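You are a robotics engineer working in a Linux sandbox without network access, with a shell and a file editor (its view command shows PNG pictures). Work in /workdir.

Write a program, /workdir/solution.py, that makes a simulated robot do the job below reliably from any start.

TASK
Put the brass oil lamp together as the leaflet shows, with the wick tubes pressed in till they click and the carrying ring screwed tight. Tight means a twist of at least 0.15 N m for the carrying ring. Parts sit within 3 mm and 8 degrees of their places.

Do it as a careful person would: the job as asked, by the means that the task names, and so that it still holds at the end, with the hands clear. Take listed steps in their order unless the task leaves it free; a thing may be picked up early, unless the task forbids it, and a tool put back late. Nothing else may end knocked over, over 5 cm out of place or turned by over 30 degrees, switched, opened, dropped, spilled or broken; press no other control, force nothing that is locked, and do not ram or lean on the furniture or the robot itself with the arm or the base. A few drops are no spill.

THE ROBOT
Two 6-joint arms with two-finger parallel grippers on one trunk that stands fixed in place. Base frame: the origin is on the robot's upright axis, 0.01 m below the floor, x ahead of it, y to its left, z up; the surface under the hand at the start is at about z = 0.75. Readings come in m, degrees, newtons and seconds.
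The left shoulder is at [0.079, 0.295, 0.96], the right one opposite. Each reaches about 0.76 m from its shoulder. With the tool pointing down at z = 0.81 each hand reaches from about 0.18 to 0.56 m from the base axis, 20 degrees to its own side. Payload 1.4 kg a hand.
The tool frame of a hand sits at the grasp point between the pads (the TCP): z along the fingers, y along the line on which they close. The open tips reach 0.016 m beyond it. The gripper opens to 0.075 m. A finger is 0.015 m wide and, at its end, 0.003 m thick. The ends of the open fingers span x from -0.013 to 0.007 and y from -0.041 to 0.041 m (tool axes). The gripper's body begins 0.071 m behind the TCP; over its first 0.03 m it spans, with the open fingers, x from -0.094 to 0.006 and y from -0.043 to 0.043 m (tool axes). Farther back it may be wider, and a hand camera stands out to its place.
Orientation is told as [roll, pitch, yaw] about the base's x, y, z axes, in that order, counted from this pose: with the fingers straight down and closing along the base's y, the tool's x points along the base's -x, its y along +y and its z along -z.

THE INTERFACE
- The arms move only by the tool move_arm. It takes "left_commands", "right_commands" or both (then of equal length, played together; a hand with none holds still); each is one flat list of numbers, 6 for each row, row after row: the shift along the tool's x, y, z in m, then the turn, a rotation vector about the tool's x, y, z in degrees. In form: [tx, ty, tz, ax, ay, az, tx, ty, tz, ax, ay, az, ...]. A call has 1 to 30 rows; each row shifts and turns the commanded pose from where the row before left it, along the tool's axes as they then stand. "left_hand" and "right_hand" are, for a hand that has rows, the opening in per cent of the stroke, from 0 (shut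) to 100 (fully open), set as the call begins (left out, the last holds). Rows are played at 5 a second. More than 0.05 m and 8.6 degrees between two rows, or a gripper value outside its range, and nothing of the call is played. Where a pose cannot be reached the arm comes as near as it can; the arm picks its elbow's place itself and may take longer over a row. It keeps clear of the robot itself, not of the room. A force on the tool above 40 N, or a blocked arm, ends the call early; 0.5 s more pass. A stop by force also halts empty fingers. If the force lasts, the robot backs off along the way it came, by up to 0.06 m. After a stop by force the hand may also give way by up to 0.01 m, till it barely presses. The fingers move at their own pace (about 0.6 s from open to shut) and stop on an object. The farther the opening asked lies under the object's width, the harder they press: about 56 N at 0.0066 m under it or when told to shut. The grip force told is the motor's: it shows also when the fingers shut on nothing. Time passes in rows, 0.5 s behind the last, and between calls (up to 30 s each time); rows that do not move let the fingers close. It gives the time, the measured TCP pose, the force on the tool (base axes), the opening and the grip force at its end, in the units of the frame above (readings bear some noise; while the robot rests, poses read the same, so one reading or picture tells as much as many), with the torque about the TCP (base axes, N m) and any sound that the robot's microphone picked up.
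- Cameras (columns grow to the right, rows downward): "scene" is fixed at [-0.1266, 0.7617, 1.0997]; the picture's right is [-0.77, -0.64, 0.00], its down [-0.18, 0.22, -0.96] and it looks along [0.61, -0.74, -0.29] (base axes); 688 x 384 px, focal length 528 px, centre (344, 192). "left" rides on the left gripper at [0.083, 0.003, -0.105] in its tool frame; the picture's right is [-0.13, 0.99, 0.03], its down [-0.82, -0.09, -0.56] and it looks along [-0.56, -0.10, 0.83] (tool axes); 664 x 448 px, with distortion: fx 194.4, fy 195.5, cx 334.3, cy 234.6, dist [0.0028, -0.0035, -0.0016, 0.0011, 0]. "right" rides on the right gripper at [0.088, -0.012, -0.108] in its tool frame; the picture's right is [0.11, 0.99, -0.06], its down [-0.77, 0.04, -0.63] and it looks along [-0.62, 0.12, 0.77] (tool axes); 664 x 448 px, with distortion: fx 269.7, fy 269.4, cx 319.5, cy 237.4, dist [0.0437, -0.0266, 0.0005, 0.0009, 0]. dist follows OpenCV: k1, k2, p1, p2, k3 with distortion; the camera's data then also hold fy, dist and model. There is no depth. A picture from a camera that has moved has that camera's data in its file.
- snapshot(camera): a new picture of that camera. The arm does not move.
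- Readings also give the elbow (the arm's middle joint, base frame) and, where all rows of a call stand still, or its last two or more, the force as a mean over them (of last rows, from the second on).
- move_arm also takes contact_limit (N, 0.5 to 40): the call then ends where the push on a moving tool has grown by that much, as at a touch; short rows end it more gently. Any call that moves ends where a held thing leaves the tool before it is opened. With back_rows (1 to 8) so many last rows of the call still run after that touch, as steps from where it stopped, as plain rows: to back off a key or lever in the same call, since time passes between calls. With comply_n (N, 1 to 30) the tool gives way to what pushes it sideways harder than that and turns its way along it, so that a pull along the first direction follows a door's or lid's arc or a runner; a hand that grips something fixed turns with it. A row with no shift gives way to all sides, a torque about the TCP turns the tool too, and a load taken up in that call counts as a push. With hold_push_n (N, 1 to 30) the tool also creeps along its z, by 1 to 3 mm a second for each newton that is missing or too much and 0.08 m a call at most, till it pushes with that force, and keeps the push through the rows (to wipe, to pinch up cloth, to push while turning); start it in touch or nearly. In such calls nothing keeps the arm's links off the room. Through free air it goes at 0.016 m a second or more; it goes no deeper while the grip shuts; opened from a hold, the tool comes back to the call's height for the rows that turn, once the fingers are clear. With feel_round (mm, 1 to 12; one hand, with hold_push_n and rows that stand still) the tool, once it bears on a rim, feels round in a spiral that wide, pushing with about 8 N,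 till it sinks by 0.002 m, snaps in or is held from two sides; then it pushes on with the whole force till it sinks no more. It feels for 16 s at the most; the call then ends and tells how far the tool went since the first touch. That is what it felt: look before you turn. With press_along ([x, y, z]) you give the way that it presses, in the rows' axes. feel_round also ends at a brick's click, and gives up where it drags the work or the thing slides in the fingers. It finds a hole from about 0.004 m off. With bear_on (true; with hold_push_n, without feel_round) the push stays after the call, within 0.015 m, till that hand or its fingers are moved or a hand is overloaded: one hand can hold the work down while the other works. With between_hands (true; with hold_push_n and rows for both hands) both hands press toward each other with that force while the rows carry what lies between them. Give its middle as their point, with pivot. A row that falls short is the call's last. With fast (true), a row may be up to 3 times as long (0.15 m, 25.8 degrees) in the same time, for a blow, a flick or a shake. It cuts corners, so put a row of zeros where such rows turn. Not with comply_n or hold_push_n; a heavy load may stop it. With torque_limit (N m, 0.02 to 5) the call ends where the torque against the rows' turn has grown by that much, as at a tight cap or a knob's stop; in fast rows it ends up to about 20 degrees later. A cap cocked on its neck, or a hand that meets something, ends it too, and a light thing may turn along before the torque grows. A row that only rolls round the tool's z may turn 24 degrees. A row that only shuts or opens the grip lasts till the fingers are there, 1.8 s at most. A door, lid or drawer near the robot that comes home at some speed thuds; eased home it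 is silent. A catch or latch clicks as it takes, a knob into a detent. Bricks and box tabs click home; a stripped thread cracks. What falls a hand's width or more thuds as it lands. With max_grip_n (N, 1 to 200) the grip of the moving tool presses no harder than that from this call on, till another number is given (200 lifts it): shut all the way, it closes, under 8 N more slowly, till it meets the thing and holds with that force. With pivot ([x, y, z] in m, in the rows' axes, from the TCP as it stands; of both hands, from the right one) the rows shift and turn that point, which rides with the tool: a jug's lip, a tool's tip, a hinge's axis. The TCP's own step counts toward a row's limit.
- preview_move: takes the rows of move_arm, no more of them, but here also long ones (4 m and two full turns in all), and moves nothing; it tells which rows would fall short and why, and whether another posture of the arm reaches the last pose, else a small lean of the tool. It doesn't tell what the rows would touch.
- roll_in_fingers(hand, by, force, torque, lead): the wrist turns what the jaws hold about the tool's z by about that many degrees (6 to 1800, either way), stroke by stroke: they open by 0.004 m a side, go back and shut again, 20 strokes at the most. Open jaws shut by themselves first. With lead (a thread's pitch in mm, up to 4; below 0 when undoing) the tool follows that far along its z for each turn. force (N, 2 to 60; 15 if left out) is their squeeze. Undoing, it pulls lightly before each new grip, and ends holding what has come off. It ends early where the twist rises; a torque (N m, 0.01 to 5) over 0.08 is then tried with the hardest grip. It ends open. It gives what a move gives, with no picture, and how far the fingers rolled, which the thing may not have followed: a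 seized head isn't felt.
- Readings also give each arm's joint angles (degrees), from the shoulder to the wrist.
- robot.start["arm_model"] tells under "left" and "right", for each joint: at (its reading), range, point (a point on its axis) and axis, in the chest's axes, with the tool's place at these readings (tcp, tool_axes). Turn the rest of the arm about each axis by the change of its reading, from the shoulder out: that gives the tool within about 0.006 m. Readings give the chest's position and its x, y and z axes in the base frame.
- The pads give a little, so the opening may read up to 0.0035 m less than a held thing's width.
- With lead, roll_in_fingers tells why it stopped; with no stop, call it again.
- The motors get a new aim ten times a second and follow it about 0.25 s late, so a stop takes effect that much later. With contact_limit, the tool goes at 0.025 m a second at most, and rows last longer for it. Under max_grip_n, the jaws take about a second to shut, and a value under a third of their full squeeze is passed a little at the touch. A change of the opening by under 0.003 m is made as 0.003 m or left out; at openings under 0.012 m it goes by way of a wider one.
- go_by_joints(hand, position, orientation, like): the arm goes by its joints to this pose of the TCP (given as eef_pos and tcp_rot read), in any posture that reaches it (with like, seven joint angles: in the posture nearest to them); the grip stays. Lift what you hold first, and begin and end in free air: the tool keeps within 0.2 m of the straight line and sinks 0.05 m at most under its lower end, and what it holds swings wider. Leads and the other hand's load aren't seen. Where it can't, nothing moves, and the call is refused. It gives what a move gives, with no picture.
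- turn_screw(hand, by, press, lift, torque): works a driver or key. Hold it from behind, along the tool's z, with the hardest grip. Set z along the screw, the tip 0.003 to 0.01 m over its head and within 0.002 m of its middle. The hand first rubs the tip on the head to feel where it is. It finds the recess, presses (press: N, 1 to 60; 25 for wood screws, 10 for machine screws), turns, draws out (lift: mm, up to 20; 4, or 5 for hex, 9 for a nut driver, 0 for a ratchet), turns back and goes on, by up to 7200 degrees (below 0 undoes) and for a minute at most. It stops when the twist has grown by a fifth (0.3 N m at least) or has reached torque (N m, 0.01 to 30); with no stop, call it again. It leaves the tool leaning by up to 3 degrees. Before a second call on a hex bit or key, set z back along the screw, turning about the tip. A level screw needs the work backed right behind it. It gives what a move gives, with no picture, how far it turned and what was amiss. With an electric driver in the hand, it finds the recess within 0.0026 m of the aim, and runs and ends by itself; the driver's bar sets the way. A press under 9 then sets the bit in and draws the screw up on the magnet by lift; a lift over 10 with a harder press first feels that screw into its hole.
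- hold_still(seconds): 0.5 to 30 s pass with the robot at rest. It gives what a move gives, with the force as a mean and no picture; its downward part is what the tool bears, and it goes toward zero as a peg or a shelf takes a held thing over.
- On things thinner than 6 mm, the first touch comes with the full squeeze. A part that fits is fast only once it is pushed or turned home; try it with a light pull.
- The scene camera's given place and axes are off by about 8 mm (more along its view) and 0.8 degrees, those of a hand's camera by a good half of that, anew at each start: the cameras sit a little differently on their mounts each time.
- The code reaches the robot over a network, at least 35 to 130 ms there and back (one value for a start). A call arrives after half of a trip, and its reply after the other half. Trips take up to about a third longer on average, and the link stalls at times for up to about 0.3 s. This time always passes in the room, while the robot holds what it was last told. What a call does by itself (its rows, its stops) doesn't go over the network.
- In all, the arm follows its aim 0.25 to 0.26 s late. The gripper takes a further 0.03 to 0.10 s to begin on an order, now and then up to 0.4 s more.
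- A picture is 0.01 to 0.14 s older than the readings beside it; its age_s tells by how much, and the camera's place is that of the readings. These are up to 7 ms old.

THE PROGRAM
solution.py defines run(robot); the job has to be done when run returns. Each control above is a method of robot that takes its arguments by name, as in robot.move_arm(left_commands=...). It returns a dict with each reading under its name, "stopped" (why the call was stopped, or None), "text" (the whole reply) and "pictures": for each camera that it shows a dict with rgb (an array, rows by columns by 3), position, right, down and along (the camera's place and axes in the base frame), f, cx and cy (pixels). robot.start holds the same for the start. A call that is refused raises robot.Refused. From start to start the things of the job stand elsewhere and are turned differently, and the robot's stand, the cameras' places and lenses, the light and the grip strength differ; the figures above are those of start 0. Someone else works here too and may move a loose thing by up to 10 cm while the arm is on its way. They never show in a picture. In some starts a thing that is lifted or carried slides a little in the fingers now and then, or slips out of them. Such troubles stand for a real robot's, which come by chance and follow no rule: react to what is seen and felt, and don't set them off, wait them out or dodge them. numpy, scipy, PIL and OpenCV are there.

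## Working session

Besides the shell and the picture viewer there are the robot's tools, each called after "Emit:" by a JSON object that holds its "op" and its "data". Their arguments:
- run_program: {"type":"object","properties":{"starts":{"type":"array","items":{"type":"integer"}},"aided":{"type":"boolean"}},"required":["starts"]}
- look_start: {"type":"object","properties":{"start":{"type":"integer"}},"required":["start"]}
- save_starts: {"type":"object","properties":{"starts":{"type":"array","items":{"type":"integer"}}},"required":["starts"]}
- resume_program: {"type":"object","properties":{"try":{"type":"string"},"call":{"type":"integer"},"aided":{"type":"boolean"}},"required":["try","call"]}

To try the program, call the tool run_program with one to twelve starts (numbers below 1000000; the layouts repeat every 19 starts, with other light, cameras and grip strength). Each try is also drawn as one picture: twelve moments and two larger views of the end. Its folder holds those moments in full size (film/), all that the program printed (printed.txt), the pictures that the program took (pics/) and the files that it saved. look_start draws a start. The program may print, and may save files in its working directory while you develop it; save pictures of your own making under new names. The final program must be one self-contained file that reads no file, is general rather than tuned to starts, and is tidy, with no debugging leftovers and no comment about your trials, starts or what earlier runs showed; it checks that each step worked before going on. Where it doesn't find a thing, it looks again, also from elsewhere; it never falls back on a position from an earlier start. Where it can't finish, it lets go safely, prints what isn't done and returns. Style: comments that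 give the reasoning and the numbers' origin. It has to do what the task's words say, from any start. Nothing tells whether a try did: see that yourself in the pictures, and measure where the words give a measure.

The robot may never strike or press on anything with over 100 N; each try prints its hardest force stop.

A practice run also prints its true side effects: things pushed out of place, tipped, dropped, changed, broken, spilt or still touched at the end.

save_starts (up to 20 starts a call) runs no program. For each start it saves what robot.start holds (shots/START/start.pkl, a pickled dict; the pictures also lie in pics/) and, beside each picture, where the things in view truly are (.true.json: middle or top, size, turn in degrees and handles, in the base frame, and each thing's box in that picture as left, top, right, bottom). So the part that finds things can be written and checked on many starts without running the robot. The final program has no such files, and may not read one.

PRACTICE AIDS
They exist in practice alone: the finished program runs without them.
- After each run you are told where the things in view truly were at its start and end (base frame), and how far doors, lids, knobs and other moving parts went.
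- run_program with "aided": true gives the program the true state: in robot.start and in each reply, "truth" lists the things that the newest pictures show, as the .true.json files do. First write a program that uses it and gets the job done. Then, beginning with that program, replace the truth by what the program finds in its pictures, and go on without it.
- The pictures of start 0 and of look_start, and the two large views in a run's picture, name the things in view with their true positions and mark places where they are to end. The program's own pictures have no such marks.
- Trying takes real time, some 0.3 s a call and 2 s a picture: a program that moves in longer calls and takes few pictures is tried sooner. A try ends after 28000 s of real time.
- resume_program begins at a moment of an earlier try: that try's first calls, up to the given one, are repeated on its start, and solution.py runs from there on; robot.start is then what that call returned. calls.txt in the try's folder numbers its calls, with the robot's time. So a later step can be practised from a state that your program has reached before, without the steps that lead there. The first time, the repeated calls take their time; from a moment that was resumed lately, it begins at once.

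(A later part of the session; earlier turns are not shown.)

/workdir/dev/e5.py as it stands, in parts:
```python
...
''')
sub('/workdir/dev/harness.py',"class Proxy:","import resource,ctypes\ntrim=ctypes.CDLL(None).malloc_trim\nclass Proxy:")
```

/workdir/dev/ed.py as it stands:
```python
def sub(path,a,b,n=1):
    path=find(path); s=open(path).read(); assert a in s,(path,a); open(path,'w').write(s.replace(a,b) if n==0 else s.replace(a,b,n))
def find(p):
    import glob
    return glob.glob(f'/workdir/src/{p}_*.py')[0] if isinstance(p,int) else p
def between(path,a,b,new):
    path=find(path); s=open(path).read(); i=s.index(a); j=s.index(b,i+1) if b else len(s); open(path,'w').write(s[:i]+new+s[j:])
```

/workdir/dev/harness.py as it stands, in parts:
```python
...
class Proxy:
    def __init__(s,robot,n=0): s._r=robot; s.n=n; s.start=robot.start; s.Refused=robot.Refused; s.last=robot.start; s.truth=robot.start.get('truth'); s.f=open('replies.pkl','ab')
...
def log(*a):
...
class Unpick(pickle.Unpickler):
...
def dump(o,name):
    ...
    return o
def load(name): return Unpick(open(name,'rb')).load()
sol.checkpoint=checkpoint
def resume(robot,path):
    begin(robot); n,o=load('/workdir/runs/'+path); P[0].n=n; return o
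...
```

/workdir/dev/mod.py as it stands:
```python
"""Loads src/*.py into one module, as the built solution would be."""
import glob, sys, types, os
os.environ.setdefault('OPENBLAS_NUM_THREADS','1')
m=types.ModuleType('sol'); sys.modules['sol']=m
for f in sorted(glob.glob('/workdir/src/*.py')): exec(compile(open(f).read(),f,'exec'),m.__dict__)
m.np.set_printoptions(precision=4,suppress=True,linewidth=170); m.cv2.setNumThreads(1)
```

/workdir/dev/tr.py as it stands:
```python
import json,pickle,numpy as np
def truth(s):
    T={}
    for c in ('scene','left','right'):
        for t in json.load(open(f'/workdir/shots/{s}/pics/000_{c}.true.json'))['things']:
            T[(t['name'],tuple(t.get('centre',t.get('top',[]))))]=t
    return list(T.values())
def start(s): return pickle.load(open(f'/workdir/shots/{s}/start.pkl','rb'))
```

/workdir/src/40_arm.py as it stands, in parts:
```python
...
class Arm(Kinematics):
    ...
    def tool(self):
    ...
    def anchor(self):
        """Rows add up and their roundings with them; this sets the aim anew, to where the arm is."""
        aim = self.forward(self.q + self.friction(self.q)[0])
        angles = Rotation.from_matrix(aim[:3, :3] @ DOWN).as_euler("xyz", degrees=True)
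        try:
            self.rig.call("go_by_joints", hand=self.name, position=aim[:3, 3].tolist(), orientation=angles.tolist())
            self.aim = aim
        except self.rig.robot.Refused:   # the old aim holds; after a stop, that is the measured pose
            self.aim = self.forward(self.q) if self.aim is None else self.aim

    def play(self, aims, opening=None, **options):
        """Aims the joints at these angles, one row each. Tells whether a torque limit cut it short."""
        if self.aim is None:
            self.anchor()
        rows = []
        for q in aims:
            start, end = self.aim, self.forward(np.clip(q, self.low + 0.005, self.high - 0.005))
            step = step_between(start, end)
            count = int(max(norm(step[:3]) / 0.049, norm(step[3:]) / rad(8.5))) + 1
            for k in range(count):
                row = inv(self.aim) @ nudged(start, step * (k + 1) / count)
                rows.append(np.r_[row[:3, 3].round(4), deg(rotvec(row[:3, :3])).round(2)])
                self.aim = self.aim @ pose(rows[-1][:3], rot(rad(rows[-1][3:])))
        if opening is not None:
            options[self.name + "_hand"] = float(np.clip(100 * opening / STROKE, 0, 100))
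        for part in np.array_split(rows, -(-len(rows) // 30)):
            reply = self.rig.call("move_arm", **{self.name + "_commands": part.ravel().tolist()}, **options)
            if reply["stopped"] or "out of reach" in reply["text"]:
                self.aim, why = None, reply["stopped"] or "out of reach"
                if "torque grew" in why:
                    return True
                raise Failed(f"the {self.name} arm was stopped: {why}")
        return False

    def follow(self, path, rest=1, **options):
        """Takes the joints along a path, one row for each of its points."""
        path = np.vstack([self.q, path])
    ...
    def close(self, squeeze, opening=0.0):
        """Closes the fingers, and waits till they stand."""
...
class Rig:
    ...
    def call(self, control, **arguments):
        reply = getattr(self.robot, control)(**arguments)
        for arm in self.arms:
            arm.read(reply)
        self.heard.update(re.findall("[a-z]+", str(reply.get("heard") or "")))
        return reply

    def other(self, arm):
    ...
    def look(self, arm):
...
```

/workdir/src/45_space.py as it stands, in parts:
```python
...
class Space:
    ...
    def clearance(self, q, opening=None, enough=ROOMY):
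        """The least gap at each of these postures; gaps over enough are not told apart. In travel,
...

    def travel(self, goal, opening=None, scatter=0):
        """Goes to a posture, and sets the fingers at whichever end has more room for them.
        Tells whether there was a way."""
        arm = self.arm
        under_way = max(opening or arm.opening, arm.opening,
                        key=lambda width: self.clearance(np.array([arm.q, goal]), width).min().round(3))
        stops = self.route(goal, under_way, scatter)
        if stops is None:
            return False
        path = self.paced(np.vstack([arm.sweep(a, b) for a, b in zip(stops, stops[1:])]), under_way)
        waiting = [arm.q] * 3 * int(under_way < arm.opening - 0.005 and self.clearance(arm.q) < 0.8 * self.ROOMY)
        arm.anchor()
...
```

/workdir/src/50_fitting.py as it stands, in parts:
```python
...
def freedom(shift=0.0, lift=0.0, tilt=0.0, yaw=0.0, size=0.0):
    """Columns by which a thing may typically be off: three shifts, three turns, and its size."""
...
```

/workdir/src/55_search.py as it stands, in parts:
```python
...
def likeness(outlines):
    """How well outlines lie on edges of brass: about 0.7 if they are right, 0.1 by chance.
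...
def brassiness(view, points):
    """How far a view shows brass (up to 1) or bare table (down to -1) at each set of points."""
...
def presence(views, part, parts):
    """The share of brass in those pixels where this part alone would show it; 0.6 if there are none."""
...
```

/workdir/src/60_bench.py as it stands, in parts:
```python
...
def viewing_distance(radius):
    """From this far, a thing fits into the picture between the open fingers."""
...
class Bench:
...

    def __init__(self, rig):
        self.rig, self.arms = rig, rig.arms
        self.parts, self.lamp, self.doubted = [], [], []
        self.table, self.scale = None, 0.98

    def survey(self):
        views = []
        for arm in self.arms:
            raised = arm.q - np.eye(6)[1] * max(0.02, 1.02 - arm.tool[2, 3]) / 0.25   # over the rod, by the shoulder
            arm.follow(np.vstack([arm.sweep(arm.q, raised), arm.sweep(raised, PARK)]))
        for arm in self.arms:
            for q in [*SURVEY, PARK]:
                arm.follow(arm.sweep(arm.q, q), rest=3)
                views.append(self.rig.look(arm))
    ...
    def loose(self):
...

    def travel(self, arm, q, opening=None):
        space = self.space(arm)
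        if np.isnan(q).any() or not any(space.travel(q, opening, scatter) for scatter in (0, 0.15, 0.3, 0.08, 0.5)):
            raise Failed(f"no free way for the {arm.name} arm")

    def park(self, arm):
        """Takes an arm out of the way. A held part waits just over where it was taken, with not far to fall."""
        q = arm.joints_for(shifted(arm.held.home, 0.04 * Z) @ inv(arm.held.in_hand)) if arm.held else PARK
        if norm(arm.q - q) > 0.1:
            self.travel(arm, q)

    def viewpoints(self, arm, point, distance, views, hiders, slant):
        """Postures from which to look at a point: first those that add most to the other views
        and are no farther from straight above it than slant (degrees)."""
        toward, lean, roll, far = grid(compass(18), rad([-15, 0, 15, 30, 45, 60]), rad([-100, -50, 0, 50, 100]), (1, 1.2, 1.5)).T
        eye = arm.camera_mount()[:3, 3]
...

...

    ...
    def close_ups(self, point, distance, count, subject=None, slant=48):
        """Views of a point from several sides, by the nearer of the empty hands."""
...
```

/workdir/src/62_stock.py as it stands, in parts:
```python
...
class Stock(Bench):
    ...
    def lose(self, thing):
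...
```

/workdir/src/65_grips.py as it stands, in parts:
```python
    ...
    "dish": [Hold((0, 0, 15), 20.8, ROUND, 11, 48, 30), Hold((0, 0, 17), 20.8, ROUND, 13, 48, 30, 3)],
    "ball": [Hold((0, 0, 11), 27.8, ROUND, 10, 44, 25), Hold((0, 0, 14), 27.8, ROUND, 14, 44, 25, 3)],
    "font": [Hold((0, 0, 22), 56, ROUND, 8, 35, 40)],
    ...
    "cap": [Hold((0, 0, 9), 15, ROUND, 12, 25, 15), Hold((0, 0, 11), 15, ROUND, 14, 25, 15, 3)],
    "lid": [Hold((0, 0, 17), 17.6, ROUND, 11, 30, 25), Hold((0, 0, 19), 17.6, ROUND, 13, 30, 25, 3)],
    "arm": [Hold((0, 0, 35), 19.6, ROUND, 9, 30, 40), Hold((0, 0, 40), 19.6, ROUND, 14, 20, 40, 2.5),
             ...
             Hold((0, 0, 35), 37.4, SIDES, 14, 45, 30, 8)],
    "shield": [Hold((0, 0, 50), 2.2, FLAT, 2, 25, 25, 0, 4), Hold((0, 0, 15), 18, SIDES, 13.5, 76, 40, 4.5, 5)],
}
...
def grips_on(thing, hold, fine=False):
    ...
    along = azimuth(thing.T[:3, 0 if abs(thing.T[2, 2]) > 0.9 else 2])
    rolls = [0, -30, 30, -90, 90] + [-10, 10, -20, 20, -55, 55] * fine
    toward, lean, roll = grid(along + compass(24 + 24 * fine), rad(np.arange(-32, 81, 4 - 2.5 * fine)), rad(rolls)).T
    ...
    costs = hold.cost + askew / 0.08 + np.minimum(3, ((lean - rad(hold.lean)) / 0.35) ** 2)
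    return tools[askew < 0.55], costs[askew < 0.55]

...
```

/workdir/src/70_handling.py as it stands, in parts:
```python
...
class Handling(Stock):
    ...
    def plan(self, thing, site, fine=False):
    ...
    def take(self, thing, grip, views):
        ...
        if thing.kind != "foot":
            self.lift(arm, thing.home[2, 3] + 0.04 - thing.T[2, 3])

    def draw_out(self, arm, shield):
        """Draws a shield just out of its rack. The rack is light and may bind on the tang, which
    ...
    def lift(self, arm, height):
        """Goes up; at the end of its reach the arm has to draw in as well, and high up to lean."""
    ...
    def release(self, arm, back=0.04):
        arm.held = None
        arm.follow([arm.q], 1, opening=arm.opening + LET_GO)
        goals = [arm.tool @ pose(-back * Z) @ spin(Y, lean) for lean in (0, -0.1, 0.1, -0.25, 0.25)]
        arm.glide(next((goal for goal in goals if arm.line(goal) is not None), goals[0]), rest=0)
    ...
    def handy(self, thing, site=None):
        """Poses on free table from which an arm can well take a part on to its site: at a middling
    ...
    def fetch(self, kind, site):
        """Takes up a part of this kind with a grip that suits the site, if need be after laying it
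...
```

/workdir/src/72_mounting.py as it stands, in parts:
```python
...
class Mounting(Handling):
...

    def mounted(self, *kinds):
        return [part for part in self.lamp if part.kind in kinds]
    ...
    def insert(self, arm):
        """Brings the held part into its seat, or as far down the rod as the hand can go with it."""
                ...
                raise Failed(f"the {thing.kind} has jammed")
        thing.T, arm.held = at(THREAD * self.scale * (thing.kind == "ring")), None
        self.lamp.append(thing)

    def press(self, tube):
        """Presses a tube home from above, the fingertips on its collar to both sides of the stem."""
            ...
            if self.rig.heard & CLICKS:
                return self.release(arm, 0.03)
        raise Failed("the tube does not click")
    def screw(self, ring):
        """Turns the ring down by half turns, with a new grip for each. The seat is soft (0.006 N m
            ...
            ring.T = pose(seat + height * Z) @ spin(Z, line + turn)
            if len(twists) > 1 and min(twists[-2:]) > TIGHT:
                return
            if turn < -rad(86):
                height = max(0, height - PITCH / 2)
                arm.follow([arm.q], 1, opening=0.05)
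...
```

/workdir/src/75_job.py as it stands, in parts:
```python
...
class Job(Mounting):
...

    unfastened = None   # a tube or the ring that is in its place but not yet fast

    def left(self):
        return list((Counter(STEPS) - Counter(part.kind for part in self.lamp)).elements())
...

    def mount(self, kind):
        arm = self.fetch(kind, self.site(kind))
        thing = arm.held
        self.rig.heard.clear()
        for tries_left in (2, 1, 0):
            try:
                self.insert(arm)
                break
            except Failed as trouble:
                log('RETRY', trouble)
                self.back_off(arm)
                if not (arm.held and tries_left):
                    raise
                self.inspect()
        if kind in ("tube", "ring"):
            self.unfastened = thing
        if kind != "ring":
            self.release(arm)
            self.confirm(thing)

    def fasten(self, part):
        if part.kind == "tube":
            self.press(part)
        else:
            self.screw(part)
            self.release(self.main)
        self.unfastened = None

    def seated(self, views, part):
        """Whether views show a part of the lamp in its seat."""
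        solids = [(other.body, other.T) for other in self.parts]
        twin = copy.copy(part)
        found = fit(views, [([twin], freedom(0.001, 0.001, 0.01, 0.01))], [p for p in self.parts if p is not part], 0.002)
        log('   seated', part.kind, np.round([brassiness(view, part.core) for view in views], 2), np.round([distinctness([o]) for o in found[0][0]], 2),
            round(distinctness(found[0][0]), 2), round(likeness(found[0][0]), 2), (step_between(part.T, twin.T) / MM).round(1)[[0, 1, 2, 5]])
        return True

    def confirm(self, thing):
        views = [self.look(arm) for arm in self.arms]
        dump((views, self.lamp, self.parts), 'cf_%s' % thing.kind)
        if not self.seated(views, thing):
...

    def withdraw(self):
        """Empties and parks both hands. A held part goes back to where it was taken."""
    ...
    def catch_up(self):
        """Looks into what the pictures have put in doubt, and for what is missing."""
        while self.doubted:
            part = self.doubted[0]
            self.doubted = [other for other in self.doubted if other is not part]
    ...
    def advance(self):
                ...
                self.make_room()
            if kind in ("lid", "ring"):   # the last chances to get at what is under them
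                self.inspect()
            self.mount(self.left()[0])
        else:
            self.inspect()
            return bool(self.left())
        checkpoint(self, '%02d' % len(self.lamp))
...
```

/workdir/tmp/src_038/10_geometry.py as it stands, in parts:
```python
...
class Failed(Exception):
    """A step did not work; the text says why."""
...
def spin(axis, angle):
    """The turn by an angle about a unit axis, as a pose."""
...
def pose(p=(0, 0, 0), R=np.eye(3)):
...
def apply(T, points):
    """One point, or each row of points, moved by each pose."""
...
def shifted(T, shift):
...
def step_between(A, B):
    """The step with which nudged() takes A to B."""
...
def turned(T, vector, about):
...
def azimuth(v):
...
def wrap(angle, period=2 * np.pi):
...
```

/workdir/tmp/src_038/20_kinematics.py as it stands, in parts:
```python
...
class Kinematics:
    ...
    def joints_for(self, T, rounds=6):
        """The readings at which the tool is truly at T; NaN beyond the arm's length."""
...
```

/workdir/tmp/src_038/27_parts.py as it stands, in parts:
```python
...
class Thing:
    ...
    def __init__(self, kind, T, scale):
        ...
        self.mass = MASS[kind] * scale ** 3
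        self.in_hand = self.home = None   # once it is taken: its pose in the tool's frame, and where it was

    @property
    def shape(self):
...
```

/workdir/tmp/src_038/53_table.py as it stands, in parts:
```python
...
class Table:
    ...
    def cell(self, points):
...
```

```bash
cd /workdir/dev && python - <<'E'
from ed import *
between(75,'    def mount(','    def withdraw(','''    def mount(self, kind):
        arm = self.fetch(kind, self.site(kind))
        thing = arm.held
        self.rig.heard -= CLICKS
        for tries_left in (2, 1, 0):
            try:
                self.insert(arm)
                break
            except Failed as trouble:
                print(f"setback: {trouble}")
                log('RETRY', trouble)
                self.back_off(arm)
                if not (arm.held and tries_left):
                    raise Failed(f"the {kind} is not put in") from trouble
                self.park(self.rig.other(arm))
                self.inspect()
        if kind != "ring":
            self.release(arm)
            self.confirm(thing, [self.look(arm) for arm in self.arms])

    def fasten(self, part):
        if part.kind == "tube":
            self.press(part)
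        else:
            self.screw(part)

    def seated(self, views, part):
        """Whether views show a part in its seat: it then scores about 0.6, and an empty seat 0.1."""
        twin, others = copy.copy(part), [other for other in self.parts if other is not part]
        outlines = fit(views, [([twin], freedom(0.001, 0.001, 0.01, 0.01))], others, 0.002)[0][0]
        log('   seated', part.kind, round(likeness(outlines), 2), round(presence(views, part, self.parts), 2), (step_between(part.T, twin.T) / MM).round(1)[[0, 1, 2, 5]])
        return likeness(outlines) + 0.25 * presence(views, part, self.parts) > 0.3

    def confirm(self, part, views):
        """A part of the lamp that does not show in its seat, not even from near by, counts as lost."""
        dump((views, self.lamp, self.parts), 'cf_%s' % part.kind)
        if not self.seated(views, part):
            views = self.close_ups(part.middle, 0.02 + viewing_distance(part.shape.radius), 3, part, 85)
            if not self.seated(views, part):
                self.lamp.remove(part)
                self.unfastened = None if self.unfastened is part else self.unfastened
                self.lose(part)
                raise Failed(f"the {part.kind} is not in its seat")
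        self.unconfirmed.discard(part)

    def inspect(self):
        """Measures the lamp from all sides, and checks the parts that could be out of their seats."""
        foot = self.lamp[0]
        self.doubted = [part for part in self.doubted if part is not foot]
        views = self.close_ups(foot.at(0, 0, 130), 0.27, 4, foot, 70)
        if foot in self.doubted:
            raise Failed("the lamp is not where it was")
        fit(views, [(self.lamp, freedom(0.004, 0.001, 0.002))], self.parts, 0.006)
        self.lane[:] = foot.T[:3, 3]
        for group in filter(None, (self.mounted("font", "tube", "cap"), self.mounted("arm", "shield"), self.mounted("ring"))):
            angles = np.linspace(-np.pi, np.pi, 91) / FOLD[group[0].kind]
            turns = turned(np.eye(4), np.outer(angles, Z), foot.middle)
            points = apply(turns, np.vstack([part.core for part in group]))
            turn = turns[np.argmax(sum(brassiness(view, points) for view in views) - 0.1 * np.abs(angles))]
            for part in group:
                part.T = turn @ part.T
            fit(views, [(group, freedom(yaw=0.05))], self.parts, 0.004)
            log('   yaw', group[0].kind, deg(azimuth(turn[:3, 0])).round(), deg(azimuth(group[0].T[:3, 0])).round(1))
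        for part in list(self.lamp):
            if part.kind in ("cap", "shield") or part in self.unconfirmed or part is self.unfastened:
                self.confirm(part, views)

    def arm_askew(self):
        """How far the shade arm is from the middle between two spouts, in degrees."""
        turn = azimuth(self.part("arm").T[:3, 0]) - azimuth(self.part("font").T[:3, 0])
        return abs(deg(wrap(turn - np.pi / 4, np.pi / 2)))

    def dropped(self, arm):
        """A part has slipped from the fingers. Over its seat, it may well have fallen into it."""
        thing, arm.held = arm.held, None
        if self.lamp and thing.kind == self.left()[0]:
            goals = self.site(thing.kind).goals
            goal = goals[np.argmin(norm(goals[:, :2, 3] - thing.T[:2, 3], axis=1))]
            if norm(goal[:2, 3] - thing.T[:2, 3]) < 0.004:
                return self.seat(thing, goal)
        self.lose(thing)

    def back_off(self, arm):
        """Takes a hand out of the work, with its part if it still has it."""
        thing, rise = arm.held, 0.025
        if thing and thing.kind != "foot":
            with contextlib.suppress(Failed):
                arm.close(arm.squeeze)
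            top = self.part("foot").at(0, 0, ROD_TOP)
            threaded = norm((thing.middle - top)[:2]) < 0.02
            rise += threaded * max(0, top[2] - thing.at(0, 0, HUB_BOTTOM * (thing.kind == "arm"))[2])
            if arm.opening < (0.009 if threaded and thing.kind in STACK else 0.0008):   # on the rod, or on nothing
                self.dropped(arm)
        with contextlib.suppress(Failed):
            if arm.held and thing.kind != "foot":
                self.lift(arm, rise)
            elif arm.held or self.space(arm).clearance(arm.q) < 0.008:
                self.release(arm)

''')
sub(75,'''    unfastened = None   # a tube or the ring that is in its place but not yet fast

''','')
sub(72,'''    def mounted(self, *kinds):''','''    def __init__(self, rig):
        super().__init__(rig)
        self.main = None           # the arm that will turn the ring
        self.unconfirmed = set()   # parts that have not yet been seen in their seats
        self.unfastened = None     # a tube or the ring that is in its seat but not yet fast

    def seat(self, thing, goal):
        thing.T = goal @ pose(Z * THREAD * self.scale * (thing.kind == "ring"))
        self.lamp.append(thing)
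        self.unconfirmed.add(thing)
        self.unfastened = thing if thing.kind in ("tube", "ring") else None

    def mounted(self, *kinds):''')
sub(72,'''        thing.T, arm.held = at(THREAD * self.scale * (thing.kind == "ring")), None
        self.lamp.append(thing)
''','''        arm.held = None
        self.seat(thing, at(0))
''')
sub(72,'''                return self.release(arm, 0.03)''','''                self.unfastened = None
                return self.release(arm, 0.03)''')
sub(72,'''> TIGHT:
                return
''','''> TIGHT:
                self.unfastened = None
                return self.release(arm)
''')
sub(75,'''            if kind in ("lid", "ring"):   # the last chances to get at what is under them
                self.inspect()
''','''            if kind in ("lid", "ring"):   # the last chances to get at what is under them
                self.inspect()
            if kind == "ring" and self.arm_askew() > 4:
                self.lamp.remove(self.part("arm"))
                raise Failed("the shade arm is askew")
''')
sub(75,'''            self.inspect()
            return bool(self.left())
''','''            self.inspect()
            return False
''')
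sub(75,'self.mount(self.left()[0])','self.mount(kind)')
sub(75,'''        while self.doubted:
''','''        if "thud" in self.rig.heard:
            self.rig.heard.remove("thud")
            self.doubted += self.lamp[:1]
        while self.doubted:
''')
sub(75,'''            except Failed as trouble:
                print(f"setback: {trouble}")
                log('SETBACK', trouble)''','''            except (Failed, ValueError) as trouble:   # numpy raises the latter where a search comes up empty
                print(f"setback: {trouble}")
                log('SETBACK', trouble, '' if isinstance(trouble, Failed) else __import__('traceback').format_exc())''')
sub(40,'''        reply = getattr(self.robot, control)(**arguments)
''','''        try:
            reply = getattr(self.robot, control)(**arguments)
        except self.robot.Refused as refusal:
            raise Failed(f"{control} was refused: {refusal}") from refusal
''')
sub(40,'except self.rig.robot.Refused:','except Failed:')
sub(40,'''        for part in np.array_split(rows, -(-len(rows) // 30)):
            reply''','''        aim, self.aim = self.aim, None   # unknown, unless all rows are played
        for part in np.array_split(rows, -(-len(rows) // 30)):
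            reply''')
sub(40,'''                self.aim, why = None, reply["stopped"] or "out of reach"''','''                why = reply["stopped"] or "out of reach"''')
sub(40,'''stopped: {why}")
        return False''','''stopped: {why}")
        self.aim = aim
        if self.held and self.opening < 0.0008:
            raise Failed(f"the {self.held.kind} has slipped from the fingers")
        return False''')
between(60,'    def travel(','    def viewpoints(','''    def travel(self, arm, q, opening=None):
        """If there is no other way, a held part may brush what is near it."""
        for without in ([], [arm.held]):
            space = self.space(arm, without)
            if np.isfinite(q).all() and any(space.travel(q, opening, scatter) for scatter in (0, 0.15, 0.3, 0.08, 0.5)):
                return
        raise Failed(f"no free way for the {arm.name} arm")

    def park(self, arm):
        """Takes an arm out of the way. A held part waits just over where it was taken, with not far to fall."""
        q = arm.held.lifted if arm.held else PARK
        if norm(arm.q - q) > 0.1:
            self.travel(arm, q)

''')
sub(70,'''            self.lift(arm, thing.home[2, 3] + 0.04 - thing.T[2, 3])
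''','''            self.lift(arm, thing.home[2, 3] + 0.04 - thing.T[2, 3])
        thing.lifted = arm.q
''')
sub(27,'''        self.in_hand = self.home = None   # once it is taken: its pose in the tool's frame, and where it was
''','''        # Once it is taken: its pose in the tool's frame, where it was, and the arm's posture just above that.
        self.in_hand = self.home = self.lifted = None
''')
sub('harness.py',"def load(name): return Unpick(open(name,'rb')).load()","""def load(name):
    o=Unpick(open(name,'rb')).load()
    if isinstance(o,tuple) and len(o)==2 and isinstance(o[1],Job): o[1].__dict__={'unconfirmed':set(),'unfastened':None,**o[1].__dict__}
    return o""")
E
cat > t_odd.py <<'E'
"""plans for parts lying in each rest at random places"""
from rect import *
sol.log=lambda*a:None
np.random.seed(1)
for kind,ck,tilts in (('shield','16',[94]),('shield','17',[94]),('ring','15',[95]),('arm','14',[85]),('lid','13',[135]),('baluster','01',[88,102]),('tube','05',[0])):
  if sys.argv[1:] and kind not in sys.argv: continue
  for run in ('037_start0','038_start4','038_start8'):
    for tilt in tilts:
        n,j=load(f'/workdir/runs/{run}/ck_{ck}.pkl'); t=[p for p in j.loose() if p.kind==kind][0]
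        room=j.room([t])
        while 1:
            p=np.r_[np.random.uniform(.3,.55),np.random.uniform(-.4,.4),0]
            if room[j.table.cell(p)]>t.shape.radius+.01: break
        t.T=pose(p)@spin(Z,np.random.uniform(0,7))@spin(X,rad(tilt))@pose(-t.shape.middle); t.T=shifted(t.T,Z*(j.table.z-t.lowest))
        site=j.site(kind); s=f'{kind} {tilt} {run}'; t0=time.time()
        for bear in (7,12,1e9,1e9):
            g=j.plan(t,site)
            if g: s+=' [site %s %.1f %s lean %d]'%(g.arm.name[0],g.cost,g.hold.spot,deg(np.arctan2(-g.tool[2,0],-g.tool[2,2])))
            if g and g.cost<bear: break
            h=j.handy(t,site); g=j.plan(t,h) or j.plan(t,h,True)
            if not g: s+=' NONE'; break
            t.T=h.goals[g.goal]; s+=' move %.1f %s ->%d'%(g.cost,g.hold.spot,deg(np.arccos(t.T[2,2]*.99999)))
        print(s,'%.0fs'%(time.time()-t0))
E
python t_odd.py; cat > t_a.py <<'E'
from harness import *
sol.log=print
n,j=load('/workdir/runs/038_start15/ck_setback1.pkl')
b=j.part('ball')
for dx in (0,.004,.004,.004,.008):
    b.T=shifted(b.T,dx*X); t=time.time(); g=j.plan(b,j.handy(b),True); print(time.time()-t, g and deg(g.arm.joints_for(b.T@g.tool)).round())
E
python t_a.py
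```

```text
shield 94 037_start0 [site l 7.7 (0, 0, 15) lean 66] move 5.5 (0, 0, 15) ->93 [site l 7.7 (0, 0, 15) lean 66] 5s
shield 94 038_start4 move 5.5 (0, 0, 15) ->93 move 5.3 (0, 0, 15) ->93 move 5.4 (0, 0, 15) ->93 move 5.3 (0, 0, 15) ->93 8s
shield 94 038_start8 move 5.4 (0, 0, 15) ->93 [site l 10.3 (0, 0, 15) lean 66] 4s
shield 94 037_start0 [site l 5.5 (0, 0, 15) lean 66] 1s
shield 94 038_start4 move 6.6 (0, 0, 15) ->93 move 5.3 (0, 0, 15) ->93 move 5.3 (0, 0, 15) ->93 move 5.3 (0, 0, 15) ->93 8s
shield 94 038_start8 move 6.1 (0, 0, 15) ->93 move 7.1 (0, 0, 15) ->93 move 5.5 (0, 0, 15) ->93 move 7.1 (0, 0, 15) ->93 9s
ring 95 037_start0 move 14.2 (0, 0, 9) ->94 move 12.9 (0, 0, 9) ->94 move 12.4 (0, 0, 35) ->0 [site r 4.6 (0, 0, 35) lean 17] 66s
ring 95 038_start4 move 12.8 (0, 0, 35) ->0 [site r 0.1 (0, 0, 35) lean 20] 14s
ring 95 038_start8 move 12.8 (0, 0, 35) ->0 [site r 7.4 (0, 0, 35) lean 17] 15s
arm 85 037_start0 [site l 8.2 (0, 0, 40) lean -46] move 6.6 (0, 0, 40) ->0 [site l 0.1 (0, 0, 35) lean 36] 6s
arm 85 038_start4 [site r 7.3 (0, 0, 40) lean 57] move 7.9 (0, 0, 40) ->0 [site r 0.2 (0, 0, 35) lean 28] 6s
arm 85 038_start8 move 11.9 (0, 0, 40) ->85 [site l 7.4 (0, 0, 40) lean 61] 7s
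lid 135 037_start0 move 21.1 (0, 0, 19) ->134 move 12.8 (0, 0, 17) ->134 move 12.8 (0, 0, 17) ->134 move 12.8 (0, 0, 17) ->134 36s
lid 135 038_start4 NONE 8s
lid 135 038_start8 NONE 12s
baluster 88 037_start0 [site r 5.6 (0, 0, 43) lean 64] 3s
baluster 102 037_start0 [site r 1.1 (0, 0, 43) lean 70] 4s
baluster 88 038_start4 [site r 0.5 (0, 0, 43) lean 59] 1s
baluster 102 038_start4 [site l 6.6 (0, 0, 43) lean 74] 5s
baluster 88 038_start8 [site l 1.4 (0, 0, 43) lean 64] 1s
baluster 102 038_start8 [site r 1.3 (0, 0, 43) lean 70] 2s
tube 0 037_start0 [site l 1.9 (0, 0, 15.5) lean 52] 2s
tube 0 038_start4 [site l 1.7 (0, 0, 15.5) lean 52] 2s
tube 0 038_start8 [site r 1.8 (0, 0, 15.5) lean 52] 1s
plan ball [ 0.761 -0.151  0.756] 0 ('right', 10.68, (0, 0, 14), 53, array([ 0.5  , -0.25 ,  0.746]), 0)
0.8985104560852051 [ 10.  82.  34.   7.  78. -28.]
plan ball [ 0.765 -0.151  0.756] 0 None
0.47560715675354004 None
plan ball [ 0.769 -0.151  0.756] 0 None
0.5349059104919434 None
plan ball [ 0.773 -0.151  0.756] 0 None
0.49085068702697754 None
plan ball [ 0.781 -0.151  0.756] 0 None
0.5177676677703857 None
```

```bash
cd /workdir/dev && python - <<'E'
from ed import *
sub(65,'''Hold((0, 0, 15), 18, SIDES, 13.5, 76, 40, 4.5, 5)],''','''Hold((0, 0, 15), 18, SIDES, 13.5, 76, 40, 4, 5),
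               Hold((0, 0, 45), 49.4, SIDES, 14, -40, 40, 4.9, -4)],''')
sub(65,'''Hold((0, 0, 14), 27.8, ROUND, 14, 44, 25, 3)],''','''Hold((0, 0, 14), 27.8, ROUND, 14, 44, 25, 3),
             Hold((0, 0, 16.5), 26, ROUND, 15, 44, 25, 9)],''')
sub(65,'''Hold((0, 0, 19), 17.6, ROUND, 13, 30, 25, 3)],''','''Hold((0, 0, 19), 17.6, ROUND, 13, 30, 25, 3),
            Hold((0, 0, 1.5), 47, ROUND, 10, 30, 40, 8)],''')
sub(65,"[-10, 10, -20, 20, -55, 55]","[-12, 12, -22, 22, -38, 38, -55, 55]")
sub(65,"tools[askew < 0.55], costs[askew < 0.55]","tools[askew < 0.62], costs[askew < 0.62]")
E
python t_a.py; python t_odd.py shield lid; python - <<'E'
from tr import *
for s in (15,34,53,17):
    t=truth(s); 
    print(s,[ (x.get('name'),x.get('middle')) for x in (t if isinstance(t,list) else t.values()) if 'ball' in str(x)][:1])
E
```

```text
plan ball [ 0.761 -0.151  0.756] 0 ('right', 10.65, (0, 0, 14), 53, array([ 0.5  , -0.25 ,  0.746]), 0)
1.4395334720611572 [ 11.  81.  35.   6.  78. -30.]
plan ball [ 0.765 -0.151  0.756] 0 ('right', 16.16, (0, 0, 16.5), 55, array([ 0.5  , -0.25 ,  0.746]), 0)
1.259199619293213 [ 10.  80.  37.   4.  78. -29.]
plan ball [ 0.769 -0.151  0.756] 0 ('right', 17.16, (0, 0, 16.5), 54, array([ 0.5  , -0.25 ,  0.746]), 0)
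1.145740270614624 [ 11.  79.  42.  -1.  78. -37.]
plan ball [ 0.773 -0.151  0.756] 0 ('right', 18.21, (0, 0, 16.5), 54, array([ 0.5  , -0.25 ,  0.746]), 0)
0.9497148990631104 [ 11.  82.  36.   2.  78. -37.]
plan ball [ 0.781 -0.151  0.756] 0 None
0.7441971302032471 None
shield 94 037_start0 [site l 7.2 (0, 0, 15) lean 66] move 5.0 (0, 0, 15) ->93 [site l 7.2 (0, 0, 15) lean 66] 10s
shield 94 038_start4 move 5.0 (0, 0, 15) ->93 move 4.8 (0, 0, 15) ->93 move 4.9 (0, 0, 15) ->93 move 4.8 (0, 0, 15) ->93 13s
shield 94 038_start8 move 4.9 (0, 0, 15) ->93 [site l 9.8 (0, 0, 15) lean 66] 8s
shield 94 037_start0 [site l 5.0 (0, 0, 15) lean 66] 2s
shield 94 038_start4 move 6.1 (0, 0, 15) ->93 move 4.8 (0, 0, 15) ->93 move 4.8 (0, 0, 15) ->93 move 4.8 (0, 0, 15) ->93 15s
shield 94 038_start8 move 5.6 (0, 0, 15) ->93 move 6.6 (0, 0, 15) ->93 move 5.0 (0, 0, 15) ->93 move 6.6 (0, 0, 15) ->93 17s
lid 135 037_start0 move 20.0 (0, 0, 1.5) ->134 move 12.9 (0, 0, 17) ->134 move 12.8 (0, 0, 17) ->134 move 12.8 (0, 0, 17) ->134 89s
lid 135 038_start4 move 20.5 (0, 0, 1.5) ->134 move 12.8 (0, 0, 17) ->134 move 12.7 (0, 0, 17) ->134 move 12.8 (0, 0, 17) ->134 44s
lid 135 038_start8 move 20.4 (0, 0, 1.5) ->134 move 12.9 (0, 0, 17) ->134 move 12.8 (0, 0, 17) ->134 move 12.9 (0, 0, 17) ->134 72s
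15 [('ribbed ball', None)]
34 [('ribbed ball', None)]
53 [('ribbed ball', None)]
17 [('ribbed ball', None)]
```

```bash
cd /workdir && ls && wc -l src/*.py && cat dev/full.py && df -h /workdir | tail -1
```

```text
dev
lg
pics
rs
runs
sd
sh
shots
solution.py
src
start0
tmp
   111 src/10_geometry.py
   150 src/20_kinematics.py
   121 src/25_solids.py
   104 src/27_parts.py
   117 src/30_view.py
   204 src/35_calibration.py
   209 src/40_arm.py
    97 src/45_space.py
   111 src/50_fitting.py
    99 src/53_table.py
   256 src/55_search.py
   164 src/60_bench.py
    93 src/62_stock.py
   123 src/65_grips.py
   240 src/70_handling.py
   232 src/72_mounting.py
   237 src/75_job.py
  2668 total
import sys; sys.path.insert(0,'/workdir/dev')
from rect import *
@guarded
def run(robot):
    gate(); sol.run(begin(robot)); log('END',J[0].left())
/dev/vda        252G   19G   64G  23% /
```

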